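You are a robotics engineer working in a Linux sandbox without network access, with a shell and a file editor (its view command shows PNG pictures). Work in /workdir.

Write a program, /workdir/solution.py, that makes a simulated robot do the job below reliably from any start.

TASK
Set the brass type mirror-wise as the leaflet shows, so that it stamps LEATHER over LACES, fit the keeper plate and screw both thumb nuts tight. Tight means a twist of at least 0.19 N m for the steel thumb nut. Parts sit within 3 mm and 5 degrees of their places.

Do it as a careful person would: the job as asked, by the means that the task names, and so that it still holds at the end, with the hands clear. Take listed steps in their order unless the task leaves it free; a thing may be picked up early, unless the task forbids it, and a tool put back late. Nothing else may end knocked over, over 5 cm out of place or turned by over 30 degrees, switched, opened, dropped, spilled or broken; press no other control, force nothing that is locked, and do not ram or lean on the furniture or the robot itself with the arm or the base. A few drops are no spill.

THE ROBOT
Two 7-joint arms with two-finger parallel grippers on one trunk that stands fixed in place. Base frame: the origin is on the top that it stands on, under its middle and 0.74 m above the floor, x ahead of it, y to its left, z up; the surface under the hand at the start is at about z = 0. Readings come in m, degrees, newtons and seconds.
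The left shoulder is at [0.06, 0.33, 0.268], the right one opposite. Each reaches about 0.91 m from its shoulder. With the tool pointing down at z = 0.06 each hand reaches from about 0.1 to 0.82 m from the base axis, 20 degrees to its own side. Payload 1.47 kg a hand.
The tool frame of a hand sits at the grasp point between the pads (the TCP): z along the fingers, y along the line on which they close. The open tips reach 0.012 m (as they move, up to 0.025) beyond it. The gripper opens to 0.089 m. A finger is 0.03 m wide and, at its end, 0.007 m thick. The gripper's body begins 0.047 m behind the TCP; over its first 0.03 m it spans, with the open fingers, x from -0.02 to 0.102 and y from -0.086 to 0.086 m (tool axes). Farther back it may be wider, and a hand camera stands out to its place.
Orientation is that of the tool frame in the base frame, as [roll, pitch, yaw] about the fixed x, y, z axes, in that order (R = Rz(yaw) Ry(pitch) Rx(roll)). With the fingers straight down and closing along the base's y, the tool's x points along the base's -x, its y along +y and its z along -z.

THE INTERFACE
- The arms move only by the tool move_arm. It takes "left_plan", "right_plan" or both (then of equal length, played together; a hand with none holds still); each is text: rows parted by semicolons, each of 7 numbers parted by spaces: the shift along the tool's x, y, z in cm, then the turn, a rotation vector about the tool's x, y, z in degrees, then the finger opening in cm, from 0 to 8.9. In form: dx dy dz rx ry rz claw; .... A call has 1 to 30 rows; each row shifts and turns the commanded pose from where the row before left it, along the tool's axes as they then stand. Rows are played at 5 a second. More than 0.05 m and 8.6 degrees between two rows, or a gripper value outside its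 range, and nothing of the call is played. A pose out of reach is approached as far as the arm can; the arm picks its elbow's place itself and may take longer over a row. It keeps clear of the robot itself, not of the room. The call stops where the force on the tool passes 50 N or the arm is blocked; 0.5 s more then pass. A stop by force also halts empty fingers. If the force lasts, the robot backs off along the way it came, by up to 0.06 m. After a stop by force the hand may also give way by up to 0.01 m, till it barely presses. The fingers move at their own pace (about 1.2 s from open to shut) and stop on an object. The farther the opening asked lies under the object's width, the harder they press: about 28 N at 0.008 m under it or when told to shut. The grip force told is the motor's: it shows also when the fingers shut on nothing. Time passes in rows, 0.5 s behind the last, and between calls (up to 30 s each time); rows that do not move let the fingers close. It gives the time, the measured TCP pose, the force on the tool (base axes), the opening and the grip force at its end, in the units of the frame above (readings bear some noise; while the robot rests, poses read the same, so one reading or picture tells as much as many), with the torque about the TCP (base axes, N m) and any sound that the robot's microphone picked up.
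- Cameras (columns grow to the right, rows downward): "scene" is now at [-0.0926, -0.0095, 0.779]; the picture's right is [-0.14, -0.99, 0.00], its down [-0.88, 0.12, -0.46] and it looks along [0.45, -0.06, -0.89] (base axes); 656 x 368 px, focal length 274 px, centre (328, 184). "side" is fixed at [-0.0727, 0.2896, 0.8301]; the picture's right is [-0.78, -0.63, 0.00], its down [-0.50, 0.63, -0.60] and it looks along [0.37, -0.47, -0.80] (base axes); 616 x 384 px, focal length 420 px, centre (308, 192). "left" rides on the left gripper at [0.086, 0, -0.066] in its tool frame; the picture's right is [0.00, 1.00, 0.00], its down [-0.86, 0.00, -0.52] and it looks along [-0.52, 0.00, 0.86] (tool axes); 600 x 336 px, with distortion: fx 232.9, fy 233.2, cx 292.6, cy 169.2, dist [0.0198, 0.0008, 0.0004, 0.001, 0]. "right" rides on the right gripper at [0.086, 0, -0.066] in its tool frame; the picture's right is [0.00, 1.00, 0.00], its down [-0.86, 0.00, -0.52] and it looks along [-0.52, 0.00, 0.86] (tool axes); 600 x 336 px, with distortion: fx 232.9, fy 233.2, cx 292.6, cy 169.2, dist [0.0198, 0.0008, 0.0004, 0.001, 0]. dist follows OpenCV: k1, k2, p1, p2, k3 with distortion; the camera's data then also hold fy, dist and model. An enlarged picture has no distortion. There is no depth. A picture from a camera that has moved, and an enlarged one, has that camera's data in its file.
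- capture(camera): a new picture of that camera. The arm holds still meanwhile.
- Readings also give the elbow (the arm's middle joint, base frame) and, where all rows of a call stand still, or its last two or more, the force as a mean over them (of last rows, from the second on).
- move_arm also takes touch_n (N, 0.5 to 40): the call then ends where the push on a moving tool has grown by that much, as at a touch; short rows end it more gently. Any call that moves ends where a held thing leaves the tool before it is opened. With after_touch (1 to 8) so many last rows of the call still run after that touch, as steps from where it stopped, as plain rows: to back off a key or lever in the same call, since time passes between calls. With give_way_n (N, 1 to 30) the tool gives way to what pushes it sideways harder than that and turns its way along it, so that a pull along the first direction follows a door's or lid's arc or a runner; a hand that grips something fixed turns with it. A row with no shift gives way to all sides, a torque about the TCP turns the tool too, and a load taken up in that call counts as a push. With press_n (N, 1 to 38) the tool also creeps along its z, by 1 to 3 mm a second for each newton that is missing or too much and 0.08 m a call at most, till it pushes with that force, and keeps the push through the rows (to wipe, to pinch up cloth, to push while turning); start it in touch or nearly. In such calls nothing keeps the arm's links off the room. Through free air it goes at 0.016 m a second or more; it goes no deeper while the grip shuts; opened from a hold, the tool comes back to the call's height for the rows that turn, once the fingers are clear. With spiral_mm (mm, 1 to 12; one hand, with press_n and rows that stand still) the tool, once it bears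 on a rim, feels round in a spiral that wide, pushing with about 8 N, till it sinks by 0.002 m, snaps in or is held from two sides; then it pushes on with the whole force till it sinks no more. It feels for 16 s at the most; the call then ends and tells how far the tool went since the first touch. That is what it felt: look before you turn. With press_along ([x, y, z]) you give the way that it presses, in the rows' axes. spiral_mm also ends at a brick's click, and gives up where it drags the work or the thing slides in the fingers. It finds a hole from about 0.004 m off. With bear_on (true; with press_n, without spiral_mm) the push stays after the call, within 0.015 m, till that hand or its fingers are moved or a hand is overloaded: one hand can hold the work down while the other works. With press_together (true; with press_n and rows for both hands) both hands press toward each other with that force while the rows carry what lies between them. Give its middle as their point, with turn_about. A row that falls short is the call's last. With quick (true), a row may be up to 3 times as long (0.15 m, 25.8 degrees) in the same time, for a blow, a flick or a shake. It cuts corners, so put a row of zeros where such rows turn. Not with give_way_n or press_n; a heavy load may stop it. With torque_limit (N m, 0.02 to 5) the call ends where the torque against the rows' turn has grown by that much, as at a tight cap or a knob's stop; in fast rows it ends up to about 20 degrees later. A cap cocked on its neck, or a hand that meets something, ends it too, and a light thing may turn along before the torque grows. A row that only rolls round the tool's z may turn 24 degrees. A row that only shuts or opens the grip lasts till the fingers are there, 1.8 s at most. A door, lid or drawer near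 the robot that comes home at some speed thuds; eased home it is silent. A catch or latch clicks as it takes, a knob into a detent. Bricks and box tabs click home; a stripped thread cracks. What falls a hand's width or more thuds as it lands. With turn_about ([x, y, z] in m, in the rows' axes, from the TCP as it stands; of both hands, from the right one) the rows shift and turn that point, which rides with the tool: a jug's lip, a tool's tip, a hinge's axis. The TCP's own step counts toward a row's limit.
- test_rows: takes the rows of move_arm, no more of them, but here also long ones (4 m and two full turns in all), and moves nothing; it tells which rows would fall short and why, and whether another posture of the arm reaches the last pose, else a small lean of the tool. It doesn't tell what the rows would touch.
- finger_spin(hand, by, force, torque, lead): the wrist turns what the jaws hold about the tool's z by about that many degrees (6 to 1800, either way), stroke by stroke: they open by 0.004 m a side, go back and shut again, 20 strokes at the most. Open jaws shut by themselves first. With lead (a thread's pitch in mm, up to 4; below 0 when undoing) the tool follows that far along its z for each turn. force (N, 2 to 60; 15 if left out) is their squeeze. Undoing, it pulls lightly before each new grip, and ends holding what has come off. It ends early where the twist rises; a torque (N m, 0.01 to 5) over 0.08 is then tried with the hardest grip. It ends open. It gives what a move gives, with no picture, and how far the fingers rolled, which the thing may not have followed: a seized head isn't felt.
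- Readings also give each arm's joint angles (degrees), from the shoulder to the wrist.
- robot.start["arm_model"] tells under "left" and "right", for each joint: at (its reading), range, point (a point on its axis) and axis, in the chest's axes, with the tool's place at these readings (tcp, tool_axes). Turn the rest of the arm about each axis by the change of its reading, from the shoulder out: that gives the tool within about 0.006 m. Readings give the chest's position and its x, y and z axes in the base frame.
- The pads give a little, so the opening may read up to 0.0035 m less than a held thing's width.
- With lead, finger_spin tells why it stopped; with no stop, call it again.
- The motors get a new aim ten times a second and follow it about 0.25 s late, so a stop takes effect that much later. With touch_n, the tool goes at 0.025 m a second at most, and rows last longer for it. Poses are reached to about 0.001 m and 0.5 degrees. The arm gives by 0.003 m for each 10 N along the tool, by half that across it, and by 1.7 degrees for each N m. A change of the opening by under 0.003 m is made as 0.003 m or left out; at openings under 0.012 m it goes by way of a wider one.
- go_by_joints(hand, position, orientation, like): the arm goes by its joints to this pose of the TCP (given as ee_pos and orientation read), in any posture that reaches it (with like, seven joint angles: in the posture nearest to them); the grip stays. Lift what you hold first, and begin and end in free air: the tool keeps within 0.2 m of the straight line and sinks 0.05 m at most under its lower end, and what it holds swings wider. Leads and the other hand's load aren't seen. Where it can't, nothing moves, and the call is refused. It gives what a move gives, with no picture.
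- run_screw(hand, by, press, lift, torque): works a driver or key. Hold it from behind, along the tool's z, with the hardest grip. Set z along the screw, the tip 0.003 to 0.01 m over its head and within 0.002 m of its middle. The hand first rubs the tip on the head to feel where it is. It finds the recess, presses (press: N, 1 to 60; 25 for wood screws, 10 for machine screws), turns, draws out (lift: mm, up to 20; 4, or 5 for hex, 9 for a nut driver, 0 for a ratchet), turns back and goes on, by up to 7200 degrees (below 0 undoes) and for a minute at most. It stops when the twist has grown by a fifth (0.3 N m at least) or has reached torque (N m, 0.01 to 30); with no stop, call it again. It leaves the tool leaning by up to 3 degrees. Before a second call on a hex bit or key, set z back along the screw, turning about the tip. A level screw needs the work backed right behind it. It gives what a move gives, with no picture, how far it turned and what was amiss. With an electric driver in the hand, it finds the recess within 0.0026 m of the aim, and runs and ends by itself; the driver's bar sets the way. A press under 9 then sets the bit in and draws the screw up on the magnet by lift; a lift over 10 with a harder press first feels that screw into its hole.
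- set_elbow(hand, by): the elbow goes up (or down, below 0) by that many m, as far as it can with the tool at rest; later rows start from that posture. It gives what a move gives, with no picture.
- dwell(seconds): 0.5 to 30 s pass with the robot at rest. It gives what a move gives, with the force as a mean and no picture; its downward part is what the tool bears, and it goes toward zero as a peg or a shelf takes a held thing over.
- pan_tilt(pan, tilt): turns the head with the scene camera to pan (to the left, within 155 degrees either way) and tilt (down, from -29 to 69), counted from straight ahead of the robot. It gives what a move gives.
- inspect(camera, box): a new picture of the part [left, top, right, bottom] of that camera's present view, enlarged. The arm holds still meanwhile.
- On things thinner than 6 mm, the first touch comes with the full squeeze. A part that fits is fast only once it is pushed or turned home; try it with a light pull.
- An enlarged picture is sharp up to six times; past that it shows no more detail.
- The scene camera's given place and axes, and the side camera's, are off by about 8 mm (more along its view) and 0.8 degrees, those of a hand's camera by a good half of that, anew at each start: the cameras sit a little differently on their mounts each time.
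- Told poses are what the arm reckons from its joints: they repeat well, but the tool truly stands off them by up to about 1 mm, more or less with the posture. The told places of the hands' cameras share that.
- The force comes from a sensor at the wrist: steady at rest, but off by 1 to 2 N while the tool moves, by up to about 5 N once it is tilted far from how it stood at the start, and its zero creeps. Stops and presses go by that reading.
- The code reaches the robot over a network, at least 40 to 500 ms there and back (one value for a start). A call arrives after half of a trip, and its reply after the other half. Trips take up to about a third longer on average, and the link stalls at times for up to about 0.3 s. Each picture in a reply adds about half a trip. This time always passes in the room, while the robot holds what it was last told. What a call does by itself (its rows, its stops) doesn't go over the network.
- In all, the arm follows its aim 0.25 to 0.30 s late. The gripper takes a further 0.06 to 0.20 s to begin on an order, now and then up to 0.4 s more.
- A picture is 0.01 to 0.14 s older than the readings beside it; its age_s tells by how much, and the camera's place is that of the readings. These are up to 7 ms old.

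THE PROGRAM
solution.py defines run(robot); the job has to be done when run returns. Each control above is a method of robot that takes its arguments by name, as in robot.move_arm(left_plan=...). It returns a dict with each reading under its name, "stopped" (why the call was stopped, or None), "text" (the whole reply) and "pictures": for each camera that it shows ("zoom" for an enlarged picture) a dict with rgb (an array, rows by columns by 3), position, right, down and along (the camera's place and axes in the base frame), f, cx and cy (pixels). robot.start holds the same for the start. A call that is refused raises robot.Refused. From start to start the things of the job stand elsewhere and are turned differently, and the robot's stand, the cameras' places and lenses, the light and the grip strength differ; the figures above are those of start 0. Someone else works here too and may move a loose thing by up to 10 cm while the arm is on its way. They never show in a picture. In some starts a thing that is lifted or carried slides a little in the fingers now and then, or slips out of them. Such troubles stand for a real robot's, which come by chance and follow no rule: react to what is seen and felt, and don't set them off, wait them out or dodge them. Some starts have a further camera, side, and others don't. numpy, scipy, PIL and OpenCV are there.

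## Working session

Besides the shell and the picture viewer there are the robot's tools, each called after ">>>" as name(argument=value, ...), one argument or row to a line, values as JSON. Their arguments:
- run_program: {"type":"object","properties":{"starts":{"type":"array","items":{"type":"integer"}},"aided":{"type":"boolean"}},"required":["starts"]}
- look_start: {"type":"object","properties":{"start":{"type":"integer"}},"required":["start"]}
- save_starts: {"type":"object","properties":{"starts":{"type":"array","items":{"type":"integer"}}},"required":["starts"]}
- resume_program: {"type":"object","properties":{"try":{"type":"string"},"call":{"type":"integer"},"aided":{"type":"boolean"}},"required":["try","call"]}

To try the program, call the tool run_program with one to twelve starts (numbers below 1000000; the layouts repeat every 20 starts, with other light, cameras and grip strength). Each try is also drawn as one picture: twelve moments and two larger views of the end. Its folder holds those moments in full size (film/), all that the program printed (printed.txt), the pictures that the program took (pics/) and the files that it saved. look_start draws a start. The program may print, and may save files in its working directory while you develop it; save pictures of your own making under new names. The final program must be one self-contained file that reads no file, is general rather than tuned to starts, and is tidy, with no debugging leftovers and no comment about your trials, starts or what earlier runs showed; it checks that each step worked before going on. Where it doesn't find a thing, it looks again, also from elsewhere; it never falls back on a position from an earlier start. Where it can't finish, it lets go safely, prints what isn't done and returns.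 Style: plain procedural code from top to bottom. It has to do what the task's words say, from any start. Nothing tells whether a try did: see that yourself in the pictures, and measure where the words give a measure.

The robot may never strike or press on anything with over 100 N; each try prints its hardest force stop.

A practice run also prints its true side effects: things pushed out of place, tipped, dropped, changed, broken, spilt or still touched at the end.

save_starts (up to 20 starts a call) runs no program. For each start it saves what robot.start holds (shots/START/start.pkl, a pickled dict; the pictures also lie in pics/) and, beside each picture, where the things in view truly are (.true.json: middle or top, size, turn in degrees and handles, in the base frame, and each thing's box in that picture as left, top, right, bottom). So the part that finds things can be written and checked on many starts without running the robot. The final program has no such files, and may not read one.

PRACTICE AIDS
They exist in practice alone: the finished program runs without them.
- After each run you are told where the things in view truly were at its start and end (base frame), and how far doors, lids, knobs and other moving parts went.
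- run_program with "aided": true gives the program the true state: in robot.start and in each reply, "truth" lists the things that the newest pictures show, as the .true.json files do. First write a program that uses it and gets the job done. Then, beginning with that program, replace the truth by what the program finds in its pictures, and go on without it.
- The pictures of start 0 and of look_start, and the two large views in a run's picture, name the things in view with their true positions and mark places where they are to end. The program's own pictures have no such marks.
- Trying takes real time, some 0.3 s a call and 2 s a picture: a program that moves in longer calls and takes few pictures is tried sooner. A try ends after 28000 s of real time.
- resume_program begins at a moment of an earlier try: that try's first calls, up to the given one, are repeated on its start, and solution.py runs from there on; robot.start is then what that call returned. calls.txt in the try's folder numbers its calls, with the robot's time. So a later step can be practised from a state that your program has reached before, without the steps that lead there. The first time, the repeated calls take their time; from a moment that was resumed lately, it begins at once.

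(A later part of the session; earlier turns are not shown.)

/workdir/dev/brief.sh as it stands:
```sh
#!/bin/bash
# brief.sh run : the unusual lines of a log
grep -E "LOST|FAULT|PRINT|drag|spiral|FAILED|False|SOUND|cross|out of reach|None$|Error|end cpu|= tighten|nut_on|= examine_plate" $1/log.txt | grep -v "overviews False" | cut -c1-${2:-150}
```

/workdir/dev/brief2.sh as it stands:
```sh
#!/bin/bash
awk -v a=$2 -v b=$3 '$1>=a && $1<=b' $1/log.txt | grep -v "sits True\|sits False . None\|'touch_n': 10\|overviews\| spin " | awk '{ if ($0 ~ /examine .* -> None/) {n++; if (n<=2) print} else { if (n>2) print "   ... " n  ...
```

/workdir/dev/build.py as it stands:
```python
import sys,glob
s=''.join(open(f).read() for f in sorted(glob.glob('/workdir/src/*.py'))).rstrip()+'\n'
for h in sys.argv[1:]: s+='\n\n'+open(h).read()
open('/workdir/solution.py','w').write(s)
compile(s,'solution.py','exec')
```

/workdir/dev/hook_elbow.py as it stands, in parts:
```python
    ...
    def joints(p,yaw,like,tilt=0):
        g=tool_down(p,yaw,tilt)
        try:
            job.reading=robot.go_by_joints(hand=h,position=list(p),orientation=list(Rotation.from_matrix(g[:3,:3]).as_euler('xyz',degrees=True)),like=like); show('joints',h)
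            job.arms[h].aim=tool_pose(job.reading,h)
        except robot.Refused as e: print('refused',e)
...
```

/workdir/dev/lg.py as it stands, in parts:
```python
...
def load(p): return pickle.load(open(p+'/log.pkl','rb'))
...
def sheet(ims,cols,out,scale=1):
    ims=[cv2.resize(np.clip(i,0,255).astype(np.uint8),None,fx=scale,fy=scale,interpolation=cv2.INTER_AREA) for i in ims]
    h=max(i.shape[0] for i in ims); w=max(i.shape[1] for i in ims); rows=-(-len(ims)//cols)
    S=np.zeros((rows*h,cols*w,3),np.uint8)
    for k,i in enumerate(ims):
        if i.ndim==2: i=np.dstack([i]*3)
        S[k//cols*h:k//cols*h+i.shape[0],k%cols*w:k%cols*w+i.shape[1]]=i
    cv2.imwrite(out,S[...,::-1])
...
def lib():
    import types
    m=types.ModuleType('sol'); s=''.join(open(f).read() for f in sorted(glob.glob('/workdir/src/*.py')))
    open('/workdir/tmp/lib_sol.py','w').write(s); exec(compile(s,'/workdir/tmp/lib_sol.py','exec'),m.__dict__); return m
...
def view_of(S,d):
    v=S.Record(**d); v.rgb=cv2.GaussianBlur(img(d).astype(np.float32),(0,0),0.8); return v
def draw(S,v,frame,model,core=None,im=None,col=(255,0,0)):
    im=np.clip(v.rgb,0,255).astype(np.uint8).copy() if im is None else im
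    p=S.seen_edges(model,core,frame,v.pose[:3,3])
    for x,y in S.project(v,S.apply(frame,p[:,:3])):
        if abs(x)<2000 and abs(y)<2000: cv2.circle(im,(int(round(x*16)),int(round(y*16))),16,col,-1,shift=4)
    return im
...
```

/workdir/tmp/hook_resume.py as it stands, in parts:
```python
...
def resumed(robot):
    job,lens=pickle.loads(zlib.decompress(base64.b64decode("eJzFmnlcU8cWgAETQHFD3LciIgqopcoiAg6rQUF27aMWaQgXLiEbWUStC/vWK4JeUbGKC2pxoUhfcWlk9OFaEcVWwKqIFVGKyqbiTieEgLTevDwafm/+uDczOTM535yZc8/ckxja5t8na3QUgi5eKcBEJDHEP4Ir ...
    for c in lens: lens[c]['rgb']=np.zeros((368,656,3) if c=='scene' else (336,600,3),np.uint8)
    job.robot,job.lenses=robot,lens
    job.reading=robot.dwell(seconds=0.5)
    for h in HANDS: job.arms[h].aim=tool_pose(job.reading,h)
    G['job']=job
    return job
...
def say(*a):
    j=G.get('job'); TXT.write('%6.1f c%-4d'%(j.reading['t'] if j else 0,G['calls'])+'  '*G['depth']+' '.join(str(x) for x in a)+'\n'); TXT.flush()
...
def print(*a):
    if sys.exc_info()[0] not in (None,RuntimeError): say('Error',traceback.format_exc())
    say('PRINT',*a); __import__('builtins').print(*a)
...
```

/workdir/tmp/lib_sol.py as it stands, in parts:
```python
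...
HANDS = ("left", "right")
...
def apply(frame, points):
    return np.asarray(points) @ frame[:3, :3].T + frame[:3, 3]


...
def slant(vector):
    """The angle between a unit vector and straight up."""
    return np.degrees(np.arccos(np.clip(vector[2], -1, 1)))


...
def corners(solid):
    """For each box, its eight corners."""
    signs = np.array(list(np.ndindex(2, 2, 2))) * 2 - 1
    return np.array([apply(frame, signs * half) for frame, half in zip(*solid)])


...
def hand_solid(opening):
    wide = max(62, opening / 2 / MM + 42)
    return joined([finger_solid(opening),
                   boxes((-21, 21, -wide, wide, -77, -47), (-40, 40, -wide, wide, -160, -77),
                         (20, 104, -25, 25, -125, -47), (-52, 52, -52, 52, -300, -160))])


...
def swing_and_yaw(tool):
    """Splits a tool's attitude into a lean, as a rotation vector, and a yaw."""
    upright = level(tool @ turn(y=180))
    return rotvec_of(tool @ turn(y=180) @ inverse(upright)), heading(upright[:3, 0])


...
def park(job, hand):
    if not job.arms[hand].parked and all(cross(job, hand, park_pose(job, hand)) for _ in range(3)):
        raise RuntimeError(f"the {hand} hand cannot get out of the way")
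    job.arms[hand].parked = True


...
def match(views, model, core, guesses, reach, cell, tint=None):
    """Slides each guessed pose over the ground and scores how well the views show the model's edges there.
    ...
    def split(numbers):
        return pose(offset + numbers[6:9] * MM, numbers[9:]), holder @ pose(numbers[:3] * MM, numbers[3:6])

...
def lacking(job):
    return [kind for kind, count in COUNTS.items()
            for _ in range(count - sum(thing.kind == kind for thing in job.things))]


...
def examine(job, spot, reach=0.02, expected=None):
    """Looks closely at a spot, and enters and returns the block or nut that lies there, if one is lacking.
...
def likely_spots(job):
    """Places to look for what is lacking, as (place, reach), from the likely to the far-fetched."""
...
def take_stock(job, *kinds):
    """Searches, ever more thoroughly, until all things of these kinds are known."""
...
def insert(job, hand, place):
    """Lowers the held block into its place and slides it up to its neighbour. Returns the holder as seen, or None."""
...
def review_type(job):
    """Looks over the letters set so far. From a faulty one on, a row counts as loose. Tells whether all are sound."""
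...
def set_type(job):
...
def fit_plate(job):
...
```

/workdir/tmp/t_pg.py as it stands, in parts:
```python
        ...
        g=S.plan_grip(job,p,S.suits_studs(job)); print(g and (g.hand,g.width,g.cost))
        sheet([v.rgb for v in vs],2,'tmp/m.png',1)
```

>>> resume_program(
  try="027_start245",
  call=1166,
  aided=true,
)

```text
start 245: the program ran to its end; ended at 1984 s after 116 calls; force stops 0; side effects: none; picture: runs/029_start245/film.png
truly, at the start (base frame, m): type holder middle [0.389, 0.015, 0.029], turned -90.0 degrees; letter l block middle [0.415, -0.154, 0.026], turned -69.0 degrees; letter e block middle [0.415, 0.225, 0.026], turned 57.0 degrees; letter a block middle [0.234, -0.133, 0.026], turned 90.0 degrees; letter t block middle [0.258, 0.226, 0.026], turned -124.0 degrees; letter h block middle [0.529, 0.132, 0.011], turned 99.0 degrees; letter e block middle [0.494, 0.041, 0.026], turned -21.0 degrees; letter r block middle [0.432, -0.116, 0.026], turned -102.0 degrees; letter l block middle [0.305, 0.296, 0.026], turned -126.0 degrees; letter a block middle [0.509, -0.202, 0.012], turned -102.0 degrees; letter c block middle [0.491, -0.021, 0.026], turned -173.0 degrees; letter e block middle [0.362, -0.246, 0.026], turned 89.0 degrees; letter s block middle [0.512, 0.182, 0.012], turned -42.0 degrees; blue keeper plate middle [0.25, 0.015, 0.024], turned -90.0 degrees; steel thumb nut middle [0.357, 0.276, 0.019], turned 116.0 degrees; steel thumb nut middle [0.433, -0.282, 0.019], turned -114.0 degrees
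truly, at the end (base frame, m): type holder middle [0.389, 0.015, 0.029], turned -90.0 degrees; letter l block middle [0.367, -0.034, 0.034], turned -90.0 degrees; letter e block middle [0.332, 0.03, 0.034], turned -90.0 degrees; letter a block middle [0.366, -0.002, 0.034], turned -90.0 degrees; letter t block middle [0.367, 0.014, 0.034], turned -90.0 degrees; letter h block middle [0.367, 0.03, 0.034], turned -90.0 degrees; letter e block middle [0.366, -0.018, 0.034], turned -90.0 degrees; letter r block middle [0.367, 0.062, 0.034], turned -90.0 degrees; letter l block middle [0.333, -0.018, 0.034], turned -90.0 degrees; letter a block middle [0.332, -0.002, 0.034], turned -90.0 degrees; letter c block middle [0.333, 0.014, 0.034], turned -90.0 degrees; letter e block middle [0.366, 0.046, 0.034], turned -90.0 degrees; letter s block middle [0.333, 0.047, 0.034], turned -89.0 degrees; blue keeper plate middle [0.35, 0.015, 0.032], turned -90.0 degrees; steel thumb nut middle [0.357, 0.276, 0.019], turned 116.0 degrees; steel thumb nut middle [0.433, -0.282, 0.019], turned -114.0 degrees
```

```bash
cd /workdir; grep -v "sits True" runs/029_start245/log.txt | cut -c1-150 | head -12; grep -E "c(76[0-9]|77[0-9]) " runs/027_start248/log.txt | cut -c1-150; python3 - <<'EOF'
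import pickle
L,J=pickle.load(open('/workdir/runs/027_start248/log.pkl','rb'))
print([(e[0],e[1]) for e in L if 745<e[1]<790])
EOF
cat > tmp/body.py <<'EOF'
def run(robot):
    job=resumed(robot)
    job.lost_at=np.array([0.2589,0.0445,0.092])
    take_stock(job,'block'); say('lacking',lacking(job))
    review_type(job)
    set_type(job)
    fit_plate(job)
    for hand in HANDS: park(job,hand)
EOF
```

```text
1820.7 c7   = examine_plate plate None [327.1   4.   48. ] tilt0 yaw-13.7 s0.93
1820.7 c7   pick plate None [327.1   4.   48. ] tilt0 yaw-13.7 s0.93 | left w60 open69 tilt0 cost3.0 held [-39.    0.   20.2]
1844.2 c17      move left {'touch_n': 10} err [ 0.  -0.1  0.3] F [-0.7  0.7 -1.1] w60.0 
1845.5 c18  = pick True w60.0
1854.0 c20    move left {'touch_n': 5} err [ 0.4 -1.1 11.8] F [-0.8  1.   0.9] w60.0 TOUCH
1857.0 c22  overviews False
1881.7 c41  = examine_plate plate None [248.7  14.5  23.5] tilt2 yaw0.2 s0.91
1881.7 c41  review_type 
1892.8 c48    = track_holder [0. 0. 0.] [ 0. -0.  0.]
1904.4 c57  = review_type True
1904.4 c57  pick plate None [248.7  14.5  23.5] tilt2 yaw0.2 s0.91 | left w60 open69 tilt0 cost0.8 held [-0.  -0.  16.4]
1921.4 c67      move left {'touch_n': 10} err [ 0.1 -0.3  0.3] F [-0.8  0.7 -1. ] w60.0 
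1246.1 c762   = cross it left the tool
1246.1 c762   LOST block [258.9  44.5  92.2]
1246.1 c762   = insert FAILED
1246.1 c762   put_down right
1256.0 c771   = examine [258.9  44.5] -> None
1256.0 c771   overviews False
[('pick', 747), ('look', 771)]
```

```bash
cd /workdir && cat > tmp/body.py <<'EOF'
def run(robot):
    job=resumed(robot)
    job.lost_at=np.array([0.2589,0.0445,0.092])
    spots=likely_spots(job)
    for _ in range(14):
        if not lacking(job): break
        examine(job,*next(spots))
    say('lacking',lacking(job))
    if lacking(job): return
    review_type(job)
    set_type(job)
    fit_plate(job)
    for hand in HANDS: park(job,hand)
EOF
python3 dev/mkresume.py runs/027_start248 771 tmp/body.py
```

```text
snapshot look 771
```

>>> resume_program(
  try="027_start248",
  call=771,
  aided=true,
)

```text
start 248: the program ran to its end; ended at 1798 s after 332 calls; force stops 0; side effects: none; picture: runs/030_start248/film.png
truly, at the start (base frame, m): type holder middle [0.389, 0.015, 0.029], turned -90.0 degrees; letter l block middle [0.494, -0.111, 0.026], turned -127.0 degrees; letter e block middle [0.508, 0.131, 0.012], turned -78.0 degrees; letter a block middle [0.349, -0.182, 0.026], turned -73.0 degrees; letter t block middle [0.3, 0.176, 0.026], turned -164.0 degrees; letter h block middle [0.426, -0.156, 0.026], turned -47.0 degrees; letter e block middle [0.39, 0.23, 0.026], turned -90.0 degrees; letter r block middle [0.464, -0.159, 0.026], turned 18.0 degrees; letter l block middle [0.347, 0.259, 0.026], turned -50.0 degrees; letter a block middle [0.39, -0.2, 0.026], turned -90.0 degrees; letter c block middle [0.409, 0.151, 0.026], turned 88.0 degrees; letter e block middle [0.454, -0.275, 0.026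], turned -45.0 degrees; letter s block middle [0.512, 0.093, 0.012], turned 80.0 degrees; blue keeper plate middle [0.25, 0.015, 0.024], turned -90.0 degrees; steel thumb nut middle [0.302, 0.277, 0.019], turned 88.0 degrees; steel thumb nut middle [0.305, -0.227, 0.019], turned 17.0 degrees
truly, at the end (base frame, m): type holder middle [0.415, 0.031, 0.029], turned -98.0 degrees; letter l block middle [0.386, -0.013, 0.034], turned -98.0 degrees; letter e block middle [0.389, 0.002, 0.034], turned -98.0 degrees; letter a block middle [0.391, 0.018, 0.034], turned -98.0 degrees; letter t block middle [0.393, 0.034, 0.034], turned -98.0 degrees; letter h block middle [0.395, 0.05, 0.034], turned -98.0 degrees; letter e block middle [0.397, 0.066, 0.034], turned -98.0 degrees; letter r block middle [0.399, 0.082, 0.034], turned -98.0 degrees; letter l block middle [0.355, 0.006, 0.034], turned -98.0 degrees; letter a block middle [0.357, 0.022, 0.034], turned -98.0 degrees; letter c block middle [0.359, 0.038, 0.034], turned -98.0 degrees; letter e block middle [0.361, 0.054, 0.034], turned -98.0 degrees; letter s block middle [0.363, 0.07, 0.034], turned -98.0 degrees; blue keeper plate middle [0.375, 0.036, 0.032], turned -98.0 degrees; steel thumb nut middle [0.302, 0.277, 0.019], turned 88.0 degrees; steel thumb nut middle [0.305, -0.227, 0.019], turned 17.0 degrees
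```

```bash
cd /workdir; grep -v "sits True" runs/030_start248/log.txt | cut -c1-150 | head -22; sed -i 's/0.2589,0.0445,0.092/0.2845,-0.0088,0.0945/' tmp/body.py; python3 dev/mkresume.py runs/027_start259 693 tmp/body.py
```

```text
1267.4 c8   = track_holder [26.5 23.1  0. ] [ 0.   0.  -7.6]
1276.8 c15  = examine_plate plate None [243.3  15.3  23.5] tilt2 yaw4.0 s0.96
1292.3 c24  = examine [258.9  44.5] -> block A [258.3  45.7  26.2] tilt0 yaw-175.1 s1.08
1292.3 c24  lacking []
1292.3 c24  review_type 
1306.0 c31    = track_holder [26.5 23.1  0. ] [ 0.   0.  -7.6]
1317.7 c40  = review_type True
1317.7 c40  work_on letter 2 of LACES
1317.7 c40    pick block A [258.3  45.7  26.2] tilt0 yaw-175.1 s1.08 | right w18 open27 tilt0 cost2.3 held [-11.   -0.   28.1]
1337.3 c50        move right {'touch_n': 10} err [-0.6 -0.3 -0.3] F [-0.3  0.2 -0.6] w18.1 
1338.7 c51    = pick True w18.1
1344.2 c55    in hand True shift [0.4 1.  2.5] rot [ 0.1  2.  -0.2] sup 0.87 TRUE-EST [-1.  -0.1 -0. ]
1344.2 c56    = sight_holder [ 0.3  0.  -0. ] [-0.  -0.  -0.1] sup 0.97 TRUE-EST [-0.3 -1.9 -1. ]
1352.1 c59      move right {'touch_n': 8} err [ 0.  -0.1  2.6] F [ 0.3 -1.2  5.9] w18.1 
1355.6 c61      move right {'touch_n': 3} err [0.6 4.  0.2] F [ 0.4  1.  -0.2] w18.1 TOUCH
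1359.7 c65  work_on letter 3 of LACES
1359.7 c65    rearrange block C [409.1 151.8  26.2] tilt0 yaw88.6 s1.15
1359.7 c65      pick block C [409.1 151.8  26.2] tilt0 yaw88.6 s1.15 | right w18 open27 tilt0 cost1.0 held [-11.    0.   23.1]
1377.5 c74          move right {'touch_n': 10} err [-0.4  0.5  0.1] F [-0.3  0.1 -0.5] w18.1 
1379.0 c75      = pick True w18.1
1379.0 c75      put_down right
1381.0 c77        in hand True shift [-0.6  1.1  0. ] rot [-0.  -0.3  0. ] sup 0.84 TRUE-EST [-0.7 -0.   0.2]
snapshot look 693
```

>>> resume_program(
  try="027_start259",
  call=693,
  aided=true,
)

```text
start 259: the program ran to its end; ended at 1940 s after 545 calls; force stops 0; side effects: none; picture: runs/031_start259/film.png
truly, at the start (base frame, m): type holder middle [0.387, 0.027, 0.029], turned -90.0 degrees; letter l block middle [0.517, -0.093, 0.008], turned -46.0 degrees; letter e block middle [0.372, 0.227, 0.026], turned -152.0 degrees; letter a block middle [0.272, -0.112, 0.026], turned 18.0 degrees; letter t block middle [0.285, 0.287, 0.026], turned 127.0 degrees; letter h block middle [0.513, 0.019, 0.012], turned -86.0 degrees; letter e block middle [0.524, 0.142, 0.008], turned -2.0 degrees; letter r block middle [0.449, -0.151, 0.026], turned 7.0 degrees; letter l block middle [0.278, 0.228, 0.026], turned -121.0 degrees; letter a block middle [0.522, -0.037, 0.008], turned -54.0 degrees; letter c block middle [0.388, 0.187, 0.026], turned -90.0 degrees; letter e block middle [0.445, -0.234, 0.026], turned -117.0 degrees; letter s block middle [0.448, 0.187, 0.026], turned -90.0 degrees; blue keeper plate middle [0.248, 0.027, 0.024], turned -90.0 degrees; steel thumb nut middle [0.326, 0.188, 0.019], turned 134.0 degrees; steel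 thumb nut middle [0.357, -0.231, 0.019], turned -124.0 degrees
truly, at the end (base frame, m): type holder middle [0.391, 0.028, 0.029], turned -88.0 degrees; letter l block middle [0.336, -0.006, 0.034], turned -88.0 degrees; letter e block middle [0.37, -0.005, 0.034], turned -88.0 degrees; letter a block middle [0.37, 0.011, 0.034], turned -88.0 degrees; letter t block middle [0.369, 0.027, 0.034], turned -88.0 degrees; letter h block middle [0.368, 0.043, 0.034], turned -88.0 degrees; letter e block middle [0.335, 0.042, 0.034], turned -88.0 degrees; letter r block middle [0.367, 0.075, 0.034], turned -88.0 degrees; letter l block middle [0.371, -0.021, 0.034], turned -88.0 degrees; letter a block middle [0.336, 0.01, 0.034], turned -88.0 degrees; letter c block middle [0.335, 0.026, 0.034], turned -88.0 degrees; letter e block middle [0.368, 0.059, 0.034], turned -88.0 degrees; letter s block middle [0.334, 0.058, 0.034], turned -88.0 degrees; blue keeper plate middle [0.352, 0.028, 0.032], turned -88.0 degrees; steel thumb nut middle [0.326, 0.187, 0.019], turned 134.0 degrees; steel thumb nut middle [0.357, -0.232, 0.019], turned -124.0 degrees
```

```bash
cd /workdir; grep -v "sits True" runs/031_start259/log.txt | cut -c1-150 | head -8; grep -n "track_holder" runs/027_start248/log.txt | cut -c1-120 | head; grep -n "track_holder" runs/027_start259/log.txt | cut -c1-120 | head -12
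```

```text
1111.8 c9   = track_holder [0. 0. 0.] [-0.  0. -0.]
1120.4 c16  = examine_plate plate None [243.5  26.3  23.3] tilt1 yaw-2.6 s0.95
1134.7 c25  = examine [284.5  -8.8] -> block None [284.5 -11.3  22. ] tilt90 yaw-85.1 s1.26
1134.7 c25  lacking []
1134.7 c25  review_type 
1149.9 c33    = track_holder [0. 0. 0.] [-0.  0. -0.]
1162.1 c42  = review_type True
1162.1 c42  work_on letter 1 of LACES
56: 551.9 c347     = track_holder [-0. -0.  0.] [0. 0. 0.]
98: 770.9 c479     = track_holder [-1.5 -2.4  0. ] [-0.   0.   0.2]
133: 964.6 c584     = track_holder [-1.5 -2.4  0. ] [-0.   0.   0.2]
163:1109.0 c675     = track_holder [26.5 23.1  0. ] [ 0.   0.  -7.6]
240:2321.8 c1220    = track_holder [26.5 23.1  0. ] [ 0.   0.  -7.6]
28: 421.7 c282     = track_holder [0. 0. 0.] [-0.  0. -0.]
59: 580.7 c389     = track_holder [0. 0. 0.] [-0.  0. -0.]
76: 650.2 c433     = track_holder [0. 0. 0.] [-0.  0. -0.]
```

```bash
cd /workdir && sed -n 133,166p runs/027_start248/log.txt | grep -v "sits True" | sed 's/  */ /g' | cut -c1-170; echo; dev/brief.sh runs/031_start259 130; grep "track_holder" runs/031_start259/log.txt | cut -c1-100
```

```text
 964.6 c584 = track_holder [-1.5 -2.4 0. ] [-0. 0. 0.2]
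 975.9 c593 sits False L None like 0.00 sup 0.88 [-0.4 -0.5 -0. ] [ 0.1 -0.1 0.1]
 987.0 c602 = review_type True
 987.0 c602 work_on letter 7 of LEATHER
 987.0 c602 rearrange block None [288.3 57. 25. ] tilt92 yaw97.9 s0.92
 987.0 c602 pick block None [288.3 57. 25. ] tilt92 yaw97.9 s0.92 | right w16 open25 tilt30 cost5.8 held [ 4. 0. 28.1]
1006.4 c613 move right {'touch_n': 10} err [-0.4 0.5 -0. ] F [-0.2 0.4 -0.7] w16.0 
1007.8 c614 = pick True w16.0
1007.8 c614 put_down right
1013.9 c618 in hand True shift [-2.3 1.2 1.3] rot [ -0.1 -12.1 -0.2] sup 0.91 TRUE-EST [ 0.2 -0.5 -0.1]
1020.7 c620 move right {'touch_n': 4} err [-0.8 0.8 3.9] F [-0.5 0.3 0.8] w16.0 TOUCH
1039.5 c632 = examine [324.5 165.6] -> block R [318.3 166.5 26.2] tilt0 yaw104.7 s1.13
1039.5 c632 work_on letter 7 of LEATHER
1039.5 c632 pick block R [318.3 166.5 26.2] tilt0 yaw104.7 s1.13 | right w18 open27 tilt0 cost1.1 held [11. 0. 23.1]
1060.3 c642 move right {'touch_n': 10} err [-0.6 -0.7 0.1] F [-0.4 0.3 -0.5] w18.1 
1061.7 c643 = pick True w18.1
1070.4 c648 in hand True shift [-0.4 0.9 -0. ] rot [-0. -0.2 -0.1] sup 0.90 TRUE-EST [-0.1 -1.3 -0.1]
1070.4 c649 = sight_holder None
1070.4 c649 = insert FAILED
1070.4 c649 put_down right
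1077.3 c654 in hand True shift [ 0. 0. -0.] rot [-0. 0.1 -0.1] sup 0.89 TRUE-EST [ 0.2 -0.8 -0.4]
1083.3 c656 move right {'touch_n': 4} err [0.1 0.2 4.1] F [-0.2 0.7 0.7] w18.1 TOUCH
1098.4 c668 = examine [384.3 210.9] -> block R [385.5 212. 26.2] tilt0 yaw-60.3 s1.16
1098.4 c668 review_type 
1109.0 c675 = track_holder [26.5 23.1 0. ] [ 0. 0. -7.6]

1120.4 c16  = examine_plate plate None [243.5  26.3  23.3] tilt1 yaw-2.6 s0.95
1162.1 c42      drag block None [284.5 -11.3  22. ] tilt90 yaw-85.1 s1.26
1652.9 c341     move left {'press_n': 6, 'spiral_mm': 3} err [-2.8 -0.6 -8.2] F [ 0.3 -0.8 -0.8] w18.1 stopped in row 3 (left hand
1679.7 c364     sits False R None like 0.00 sup 0.98 [-1.2  0.1  0. ] [-0.  -0.   0.1]
1690.6 c373     sits False R None like 0.00 sup 0.00 [ 0. -0.  0.] [-0. -0. -0.]
1740.5 c406     move left {'press_n': 6, 'spiral_mm': 3} err [-2.3  0.5 -8.5] F [ 0.1 -0.1  0.1] w18.1 stopped in row 3 (left hand
1763.1 c426     sits False R None like 0.00 sup 1.00 [-1.2  0.1  0. ] [-0.   0.   0.1]
1774.0 c435     sits False R None like 0.00 sup 0.00 [0. 0. 0.] [0. 0. 0.]
1801.7 c460   sits False R None like 0.00 sup 0.93 [-1.1  0.1  0. ] [ 0.   0.  -0.1]
1812.8 c469   sits False R None like 0.00 sup 0.00 [0. 0. 0.] [ 0.  0. -0.]
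1874.3 c499     move left {'press_n': 6, 'spiral_mm': 3} err [ 4.8  2.3 -8.4] F [-3.8 -0.8  3.2] w60.0 
1885.9 c509 = examine_plate plate None [352.2  26.9  32. ] tilt0 yaw2.1 s0.92
1919.7 c530   sits False L None like 0.00 sup 1.00 [-1.3 -0.2 -0. ] [ 0.1  0.  -0. ]
1939.6 c545 end cpu 89 elbow -0.45 peak MB 162
1111.8 c9   = track_holder [0. 0. 0.] [-0.  0. -0.]
1149.9 c33    = track_holder [0. 0. 0.] [-0.  0. -0.]
1668.5 c355     = track_holder [0. 0. 0.] [-0.  0. -0.]
1752.2 c417     = track_holder [0. 0. 0.] [-0.  0. -0.]
1791.0 c451   = track_holder [0. 0. 0.] [-0.  0. -0.]
1898.2 c515 = track_holder [3.9 0.2 0. ] [-0.  -0.   2.2]
1906.4 c521   = track_holder [3.9 0.2 0. ] [-0.  -0.   2.2]
```

```bash
cd /workdir && dev/brief2.sh runs/031_start259 1160 1215 170; echo ...; dev/brief2.sh runs/031_start259 1600 1900 170 | grep -v "= examine\|= pick\|track_holder"
```

```text
1162.1 c42 = review_type True
1162.1 c42 work_on letter 1 of LACES
1162.1 c42 rearrange block None [284.5 -11.3 22. ] tilt90 yaw-85.1 s1.26
1162.1 c42 drag block None [284.5 -11.3 22. ] tilt90 yaw-85.1 s1.26
1186.8 c47 move left {'touch_n': 3} err [-0.3 0.6 5.4] F [-0.6 0.1 0.3] w0.0 TOUCH
1191.6 c48 move left {'press_n': 4} err [0.7 -1.1 0.1] F [-2.3 -1.9 5.5] w0.0 
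1205.4 c59 = examine [288.3 3.2] -> block None [293.2 17.4 22. ] tilt90 yaw158.1 s1.27
1205.4 c59 work_on letter 1 of LACES
1205.4 c59 rearrange block None [293.2 17.4 22. ] tilt90 yaw158.1 s1.27
1205.4 c59 pick block None [293.2 17.4 22. ] tilt90 yaw158.1 s1.27 | right w23 open32 tilt0 cost33.5 held [0. 0. 20.5]
...
1614.2 c319 work_on letter 4 of LACES
1614.2 c319 pick block E [400. 293.7 26.2] tilt0 yaw-89.9 s1.15 | left w18 open27 tilt0 cost1.1 held [-11. 0. 23.1]
1641.2 c336 in hand True shift [0.9 -0.3 0.1] rot [-0. -0. 0.2] sup 0.84 TRUE-EST [-0.4 0. -0.1]
1641.2 c337 = sight_holder [0.3 0. -0. ] [0. -0. -0.] sup 0.97 TRUE-EST [-0.8 1.2 -1. ]
1647.8 c340 move left {'touch_n': 8} err [0.9 -0.3 10.7] F [-0.4 -1.6 -0.9] w18.1 TOUCH
1652.9 c341 move left {'press_n': 6, 'spiral_mm': 3} err [-2.8 -0.6 -8.2] F [0.3 -0.8 -0.8] w18.1 stopped in row 3 (left hand): it sank and bears again, or is held from t
1655.8 c343 move left {'touch_n': 3} err [0.4 5.7 -0.5] F [0. 0.3 -1.3] w18.1 TOUCH
1659.8 c347 review_type 
1700.3 c382 = review_type True
1700.3 c382 work_on letter 5 of LACES
1700.3 c382 pick block S [448.3 185.5 26.2] tilt0 yaw-90.1 s1.14 | left w18 open27 tilt0 cost1.1 held [-11. 0. 23.1]
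1726.2 c400 in hand True shift [0.2 -0.2 0. ] rot [0. -0.5 0. ] sup 0.88 TRUE-EST [-0.5 0.9 -0.5]
1726.2 c401 = sight_holder [0.4 0. -0. ] [0. -0. 0.] sup 0.97 TRUE-EST [-0.9 0.2 -1. ]
1731.3 c403 move left {'touch_n': 3} err [-0.1 5.5 -0.7] F [0.2 -0.1 -1.6] w18.1 TOUCH
1734.8 c405 move left {'touch_n': 8} err [0.8 -0.9 10.7] F [-0.7 -0.1 0. ] w18.1 TOUCH
1740.5 c406 move left {'press_n': 6, 'spiral_mm': 3} err [-2.3 0.5 -8.5] F [0.1 -0.1 0.1] w18.1 stopped in row 3 (left hand): it sank and bears again, or is held from two
1744.5 c410 review_type 
1783.7 c444 = review_type True
1783.7 c444 review_type 
1822.2 c478 = review_type True
1822.2 c478 pick plate None [243.5 26.3 23.3] tilt1 yaw-2.6 s0.95 | left w60 open69 tilt0 cost0.9 held [-0. 0. 16.4]
1843.0 c490 lower_plate left
1845.0 c492 in hand True shift [-1.3 -0.8 1.1] rot [-1.1 -0.8 -0. ] sup 0.61 TRUE-EST [-0.7 0. 1.1]
1845.0 c493 = sight_holder [-0.2 -0.1 0. ] [-0. -0. 0.1] sup 0.92 TRUE-EST [-0.3 0.3 -1. ]
1856.1 c498 move left {'touch_n': 7} err [0.1 0.8 9.9] F [-0.4 0. -1.6] w60.0 TOUCH
1874.3 c499 move left {'press_n': 6, 'spiral_mm': 3} err [4.8 2.3 -8.4] F [-3.8 -0.8 3.2] w60.0 
1874.3 c499 = lower_plate True
1898.2 c515 review_type 
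```

```bash
cd /workdir && cat > tmp/t_h.py <<'EOF'
import sys; sys.path.insert(0,'dev')
from lg import *
S=lib(); L,_=load('runs/027_start248'); ims=[]
for tag,call,views,extra in L:
    if 600<call<652:
        job=[x for x in extra if hasattr(x,'arms')][0]
        for d in views[:1]:
            v=view_of(S,d); print(tag,call)
            im=draw(S,v,job.holder,S.HOLDER_OUTLINE); cv2.putText(im,'%s %d'%(tag,call),(5,20),0,0.7,(255,255,0),2); ims.append(im)
sheet(ims,3,'tmp/m.png',0.6)
EOF
python3 tmp/t_h.py; grep -E " c(60[3-9]|61[0-9]|62[0-2]|63[2-9]|64[0-8]) " runs/027_start248/joints.txt | cut -c1-150
```

```text
look 602
pick 607
inhand 618
look 632
pick 636
inhand 648
sight_holder 649
991 c603 r j [ 50 -22   3 152   1  50  83] el [  19 -375  559] tcp [256 -67 151] yaw 150 tilt 0 st 0.57 roll 84 
993 c604 HOP r j [ 43   1   8 132  12  59  55] like [ 51   1   0 131   0  59  55] None
994 c605 HOP r j [ 37  23  14 107  15  74  35] like [ 49  23   0 107   0  75  32] None
996 c606 r j [ 37  25  14 109  15  70  35] el [ 188 -218  512] tcp [298  58  91] yaw -172 tilt 30 st 0.36 roll 31 
998 c608 r j [ 38  27  14 106  13  71  32] el [ 194 -211  506] tcp [300  60  84] yaw -168 tilt 30 st 0.39 roll 28 
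999 c609 r j [ 38  27  14 107  13  71  32] el [ 194 -211  506] tcp [299  58  83] yaw -168 tilt 30 st 0.38 roll 28 
1000 c610 r j [ 38  27  14 107  13  71  32] el [ 194 -211  506] tcp [298  60  83] yaw -168 tilt 30 st 0.39 roll 28 
1003 c611 r j [ 38  30  14 108  13  67  32] el [ 204 -202  495] tcp [298  59  51] yaw -168 tilt 30 st 0.37 roll 27 
1005 c612 r j [ 38  30  14 108  13  67  32] el [ 204 -202  495] tcp [298  59  51] yaw -168 tilt 30 st 0.37 roll 27 
1006 c613 r j [ 38  29  14 107  13  68  32] el [ 201 -205  498] tcp [299  60  61] yaw -168 tilt 30 st 0.38 roll 27 
1008 c614 r j [ 38  26  14 106  13  72  33] el [ 192 -212  508] tcp [298  59  91] yaw -168 tilt 30 st 0.39 roll 29 
1009 c615 r j [ 37  24  14 105  13  76  34] el [ 185 -219  514] tcp [299  60 116] yaw -168 tilt 30 st 0.41 roll 30 
1012 c616 HOP r j [119  23 -49 127 -59  24 113] like [ 73  16   0 125   0  38 122] None
1014 c617 r j [117  30 -48 126 -61  19 119] el [  15 -155  504] tcp [303 160  75] yaw -165 tilt 45 st 0.71 roll 129 
1016 c619 r j [128  39 -56 126 -71  20 136] el [ -33 -139  476] tcp [300 160  69] yaw -165 tilt 55 st 0.60 roll 142 
1021 c620 r j [126  44 -55 125 -71  18 140] el [ -40 -123  458] tcp [299 161  44] yaw -165 tilt 55 st 0.60 roll 145 
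1022 c621 r j [126  44 -55 125 -72  18 140] el [ -40 -123  457] tcp [299 161  44] yaw -165 tilt 55 st 0.60 roll 146 
1024 c622 r j [128  36 -57 127 -70  22 134] el [ -28 -149  487] tcp [299 160  83] yaw -165 tilt 55 st 0.61 roll 140 
1046 c633 r j [ 56  15  -4 117   1  48  -9] el [ 135 -226  537] tcp [374  72 118] yaw -120 tilt 0 st 0.59 roll -8 
1048 c634 HOP r j [ 60  23   1 106  -1  51 -42] like [ 62  23   0 106   0  51 -43] None
1050 c635 r j [ 60  25   2 108  -1  47 -42] el [ 144 -181  512] tcp [321 156  90] yaw -75 tilt 0 st 0.60 roll -43 
1052 c637 r j [ 60  26   2 108  -1  47 -43] el [ 146 -177  509] tcp [321 156  82] yaw -75 tilt 0 st 0.61 roll -43 
1053 c638 r j [ 60  26   2 108  -1  46 -43] el [ 146 -178  509] tcp [322 156  80] yaw -75 tilt 0 st 0.62 roll -43 
1054 c639 r j [ 60  26   2 108  -1  47 -42] el [ 145 -177  509] tcp [321 156  82] yaw -75 tilt 0 st 0.61 roll -43 
1057 c640 r j [ 60  29   2 108  -1  42 -42] el [ 153 -166  498] tcp [321 156  50] yaw -75 tilt 0 st 0.65 roll -43 
1059 c641 r j [ 60  29   2 109  -2  42 -42] el [ 153 -166  498] tcp [321 156  50] yaw -75 tilt 0 st 0.65 roll -43 
1060 c642 r j [ 60  28   2 108  -2  44 -42] el [ 151 -170  502] tcp [321 155  59] yaw -75 tilt 0 st 0.64 roll -43 
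1062 c643 r j [ 60  25   2 108  -1  48 -42] el [ 145 -181  512] tcp [321 155  90] yaw -75 tilt 0 st 0.59 roll -43 
1063 c644 r j [ 59  23   3 106  -1  51 -42] el [ 141 -190  518] tcp [321 156 115] yaw -75 tilt 0 st 0.56 roll -43 
1066 c645 HOP r j [ 58  18   0 113   0  49  49] like [ 58  19   0 113   0  49  50] None
1069 c646 HOP r j [ 54  15  -1 118   0  47 142] like [ 53  15   0 118   0  47 142] None
1070 c647 r j [ 54  18  -1 119   0  43 142] el [ 143 -218  531] tcp [365  74  87] yaw 91 tilt 0 st 0.65 roll 142 
```

View /workdir/tmp/m.png

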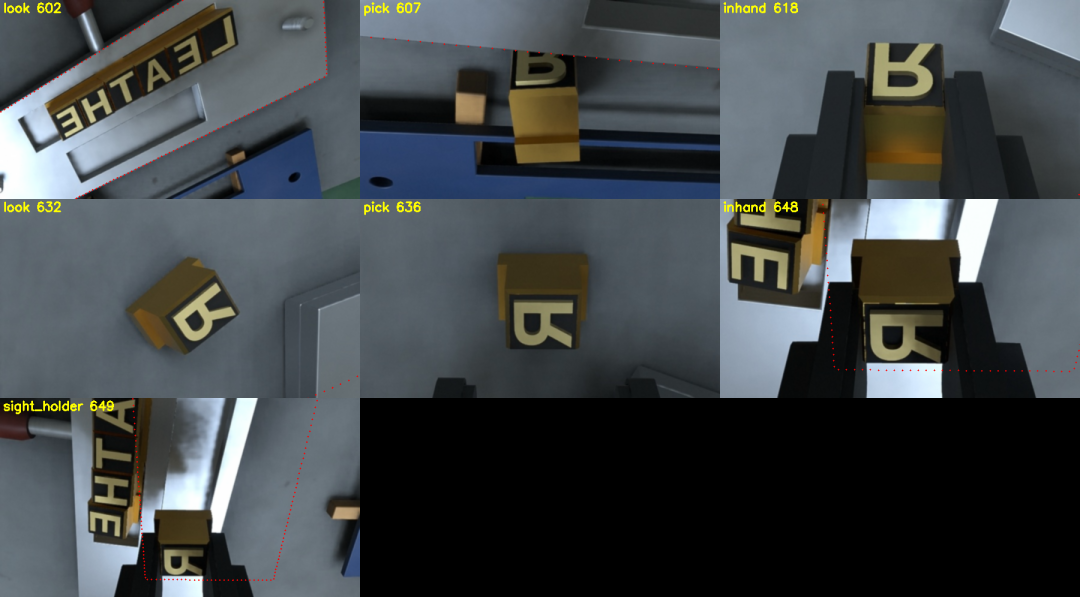

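```bash
cd /workdir && ls shots | head -30 | tr '\n' ' '; cat > dev/fk.py <<'EOF'
import pickle,numpy as np
from scipy.spatial.transform import Rotation as R
ST=pickle.load(open('/workdir/shots/0/start.pkl','rb'))
def fk(hand,q):
    m=ST['arm_model'][hand]; T=np.eye(4)
    for j,a in zip(m['joints'],q):
        r=R.from_rotvec(np.array(j['axis'])*np.radians(a-j['at'])).as_matrix(); M=np.eye(4); M[:3,:3]=r; M[:3,3]=np.array(j['point'])-r@j['point']; T=T@M
    E=np.eye(4); E[:3,:3]=np.array(m['tool_axes']).T; E[:3,3]=m['tcp']
    T=T@E; T[2,3]+=0.2681; return T
EOF
python3 - <<'EOF'
import pickle
s=pickle.load(open('/workdir/shots/0/start.pkl','rb')); print(s['arm_model']['right'])
EOF
```

```text
0 1 10 11 12 13 14 15 16 17 18 19 2 3 4 5 6 7 8 9 {'at': [65.48, -53.27, -34.88, 126.98, -27.76, 99.51, -142.12], 'range': [[-175.0, 175.0], [-116.0, 118.0], [-175.0, 175.0], [-3.0, 181.0], [-175.0, 175.0], [-95.0, 178.0], [-175.0, 175.0]], 'point': [[0.06, -0.33, 0.0], [0.06, -0.33, 0.0], [-0.0375, -0.5437, 0.1752], [0.0005, -0.5327, 0.2098], [0.2803, -0.3607, 0.3342], [0.2803, -0.3607, 0.3342], [0.3404, -0.3141, 0.2372]], 'axis': [[0.0, 0.0, 1.0], [-0.9098, 0.415, 0.0], [-0.3326, -0.7292, 0.598], [-0.6045, 0.6516, 0.4583], [0.7783, 0.6056, 0.1656], [-0.6139, 0.7894, -0.0012], [0.001, -0.0007, -1.0]], 'slides': [False, False, False, False, False, False, False], 'tcp': [0.3405, -0.3142, 0.0874], 'tool_axes': [[-1.0, 0.0001, -0.001], [0.0001, 1.0, -0.0007], [0.001, -0.0007, -1.0]]}
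```

```bash
cd /workdir && cat > dev/fk.py <<'EOF'
import pickle,numpy as np
from scipy.spatial.transform import Rotation as R
ST=pickle.load(open('/workdir/shots/0/start.pkl','rb'))
def fk(hand,q):
    m=ST['arm_model'][hand]; T=np.eye(4)
    for at,p,ax,a in zip(m['at'],m['point'],m['axis'],q):
        r=R.from_rotvec(np.array(ax)*np.radians(a-at)).as_matrix(); M=np.eye(4); M[:3,:3]=r; M[:3,3]=np.array(p)-r@p; T=T@M
    E=np.eye(4); E[:3,:3]=np.array(m['tool_axes']).T; E[:3,3]=m['tcp']
    T=T@E; T[2,3]+=0.2681; return T
EOF
python3 - <<'EOF'
import sys; sys.path.insert(0,'/workdir/dev')
from fk import *
np.set_printoptions(precision=2,suppress=True)
a=np.array([37,24,14,105,13,76,34.]); b=np.array([119,23,-49,127,-59,24,113.])
for t in np.linspace(0,1,11):
    T=fk('right',a+(b-a)*t); print('%.1f'%t,np.round(T[:3,3]*1000),T[:3,2], 'tip',np.round((T@[0,0,.03,1])[:3]*1000))
EOF
```

```text
0.0 [302.  57. 118.] [-0.49 -0.11 -0.87] tip [287.  54.  92.]
0.1 [315.  49.  94.] [-0.34 -0.2  -0.92] tip [305.  43.  67.]
0.2 [329.  45.  79.] [-0.18 -0.27 -0.95] tip [324.  37.  51.]
0.3 [343.  47.  71.] [-0.01 -0.31 -0.95] tip [343.  37.  43.]
0.4 [355.  54.  70.] [ 0.16 -0.31 -0.94] tip [359.  45.  42.]
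0.5 [362.  67.  74.] [ 0.31 -0.28 -0.91] tip [371.  59.  46.]
0.6 [363.  85.  80.] [ 0.45 -0.22 -0.87] tip [376.  78.  54.]
0.7 [357. 105.  89.] [ 0.55 -0.14 -0.82] tip [373. 101.  64.]
0.8 [344. 127.  98.] [ 0.63 -0.04 -0.78] tip [362. 126.  75.]
0.9 [323. 147. 107.] [ 0.67  0.08 -0.74] tip [343. 149.  84.]
1.0 [296. 164. 114.] [ 0.67  0.19 -0.71] tip [316. 170.  92.]
```

```bash
cd /workdir && cat > tmp/t_hops.py <<'EOF'
import sys,re,glob; sys.path.insert(0,'/workdir/dev')
from fk import *
from lg import lib
S=lib()
np.set_printoptions(precision=2,suppress=True,linewidth=200)
pts=S.corners(S.hand_solid(0.03)).reshape(-1,3); pts=np.vstack([pts,[[0,0,.04]]])
rows=[]
for f in sorted(sum((glob.glob('runs/%s*/joints.txt'%p) for p in sys.argv[1:]),[])):
    last={}
    for line in open(f):
        m=re.match(r'(\d+) c(\d+) (HOP )?([lr]) j \[([^\]]*)\]( like \[([^\]]*)\])?',line)
        h={'l':'left','r':'right'}[m[4]]; q=np.array(m[5].split(),float)
        if m[3] and h in last:
            a=last[h]; Ts=[fk(h,a+(q-a)*t) for t in np.linspace(0,1,9)]
            low=np.array([S.apply(T,pts)[:,2].min() for T in Ts])
            p=np.array([T[:3,3] for T in Ts]); d=p[-1]-p[0]; 
            tt=np.clip((p-p[0])@d/max(d@d,1e-9),0,1); off=np.linalg.norm((p-p[0]-tt[:,None]*d)[:,:2],axis=1).max()
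            lean=np.linalg.norm(S.swing_and_yaw(Ts[0])[0]-S.swing_and_yaw(Ts[-1])[0])
            rows.append((min(low[0],low[-1])-low.min(),low.min(),off,lean,f[5:-11],int(m[2]),a,q,np.array(m[7].split(),float),S.slant(-Ts[0][:3,2]),S.slant(-Ts[-1][:3,2])))
        last[h]=q
A=np.array([r[:4] for r in rows]); print(len(rows))
print('dip pct',np.percentile(A[:,0],[50,90,99,99.9,100])*1000,'low',np.percentile(A[:,1],[0,.1,1,10])*1000,'off',np.percentile(A[:,2],[50,90,99,99.9,100])*1000)
for lo,hi in((0,5),(5,25),(25,45),(45,200)):
    k=(A[:,3]>=lo)&(A[:,3]<hi); print('lean change',lo,hi,k.sum(),'dip max %.0f off max %.0f'%(A[k,0].max()*1000,A[k,2].max()*1000) if k.any() else '')
for r in sorted(rows,key=lambda r:-r[0])[:14]: print('dip %.0f low %.0f off %.0f lean %.0f (%.0f>%.0f)'%(r[0]*1000,r[1]*1000,r[2]*1000,r[3],r[9],r[10]),r[4],r[5],r[6].astype(int),r[7].astype(int),r[8].astype(int))
print()
for r in sorted(rows,key=lambda r:-r[2])[:8]: print('dip %.0f low %.0f off %.0f lean %.0f (%.0f>%.0f)'%(r[0]*1000,r[1]*1000,r[2]*1000,r[3],r[9],r[10]),r[4],r[5],r[6].astype(int),r[7].astype(int),r[8].astype(int))
EOF
python3 tmp/t_hops.py 025 026 027
```

```text
13798
dip pct [  0.     0.    14.99  52.87 107.25] low [-27.62  25.95  65.77  73.68] off [ 3.44  5.5  11.35 42.43 73.5 ]
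lean change 0 5 12177 dip max 14 off max 27
lean change 5 25 1373 dip max 41 off max 17
lean change 25 45 133 dip max 33 off max 60
lean change 45 200 115 dip max 107 off max 73
dip 107 low -28 off 73 lean 88 (25>65) 026_start236 1039 [44 46 10 70 15 77 57] [124  56 -70 117 -73   7 140] [ 67  28   0 116   0  48 142]
dip 96 low -13 off 15 lean 74 (55>30) 025_start213 1032 [  21   51   32   82   36   60 -113] [  82   42  -22   87  -15   35 -116] [  65   41    0   85    0   40 -104]
dip 84 low 1 off 37 lean 84 (20>65) 025_start218 520 [41 42  8 74 10 77 45] [126  51 -65 116 -69  15 135] [ 73  28   0 115   0  51 140]
dip 79 low -2 off 25 lean 79 (15>65) 025_start218 730 [ 77  25  -9 103 -11  59 -60] [  -4   45   54  114   53   38 -127] [  41   31    0  111    0   64 -138]
dip 70 low 10 off 16 lean 85 (20>65) 027_start245 570 [ 63  45  -3  70 -16  76 -55] [   5   48   42   99   42   59 -124] [  38   39    0   97    0   77 -135]
dip 70 low 12 off 27 lean 65 (65>0) 026_start234 387 [ -10   54   63  113   52   20 -124] [ 45  30   3  94  -2  56 -11] [ 48  30   0  94   0  56 -12]
dip 67 low 14 off 12 lean 65 (65>0) 025_start218 669 [  -9   56   66  114   53   15 -124] [ 48  41   2  76  -1  63 -40] [ 49  41   0  77   0  62 -41]
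dip 66 low 10 off 26 lean 65 (65>0) 026_start230 610 [ -16   44   55  117   47   44 -128] [ 50   5   3 131   0  44 -67] [ 53   5   0 130   0  45 -67]
dip 62 low 14 off 11 lean 65 (65>0) 025_start219 582 [ -14   46   54  114   44   45 -125] [ 46  38  -1  82   1  60 -75] [ 45  38   0  82   0  60 -75]
dip 59 low 26 off 12 lean 65 (65>1) 025_start206 659 [ -11   46   52  112   45   45 -124] [ 46  40   2  77  -2  62 -72] [ 47  41   0  77   0  62 -73]
dip 58 low 25 off 25 lean 88 (25>65) 026_start221 601 [ 76  14  -6 120 -29  54 -60] [  28   55   26   74   26  100 -134] [  44   53    0   72    0  107 -143]
dip 58 low 18 off 46 lean 90 (26>65) 025_start213 1254 [-18   6   8 131  26  58  48] [ 73  37 -38 111 -29  82 138] [ 40  31   0 109   0  93 151]
dip 54 low 25 off 14 lean 65 (65>0) 025_start218 738 [  -4   45   54  114   53   38 -127] [ 49  31   2  93  -1  56 -38] [ 51  31   0  93   0  56 -39]
dip 53 low 32 off 15 lean 64 (65>1) 027_start245 578 [   5   48   42  100   42   58 -124] [ 51  40   2  77  -1  62 -67] [ 52  41   0  77   0  62 -68]

dip 107 low -28 off 73 lean 88 (25>65) 026_start236 1039 [44 46 10 70 15 77 57] [124  56 -70 117 -73   7 140] [ 67  28   0 116   0  48 142]
dip 39 low 35 off 62 lean 80 (61>20) 026_start227 1310 [ -58    4   42  148   52   74 -152] [  6 -19  20 157 -18  46 -68] [ 25 -18   0 156   0  49 -61]
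dip 52 low 32 off 62 lean 75 (30>45) 027_start248 616 [ 37  24  14 105  13  76  34] [119  23 -49 127 -59  24 113] [ 73  16   0 125   0  38 122]
dip 0 low 82 off 60 lean 39 (40>1) 027_start248 899 [ 74 -34 -61 170  52 -19 -79] [ 15 -17   0 142   0  54 -16] [ 15 -17   0 142   0  54 -15]
dip 12 low 66 off 58 lean 65 (65>0) 027_start255 922 [  76   24   -3  122 -116   43  147] [ 65  20   3 110  -1  50 -21] [ 68  20   0 110   0  50 -22]
dip 45 low 30 off 56 lean 89 (25>65) 027_start240 821 [ -4   3  23 136  31  50  59] [ 69  25 -15 120 -40  86 150] [ 55  25   0 119   0  90 153]
dip 45 low 40 off 53 lean 84 (31>60) 027_start259 1607 [ 25 -26  29 165 -33  30 -85] [ -20   15   16  132   43   79 -150] [  -5   15    0  131    0   82 -152]
dip 47 low 33 off 52 lean 90 (25>65) 026_start234 629 [ -3   3  22 135  31  51  57] [ 69  25 -14 120 -40  87 150] [ 55  25   0 119   0  90 153]
```

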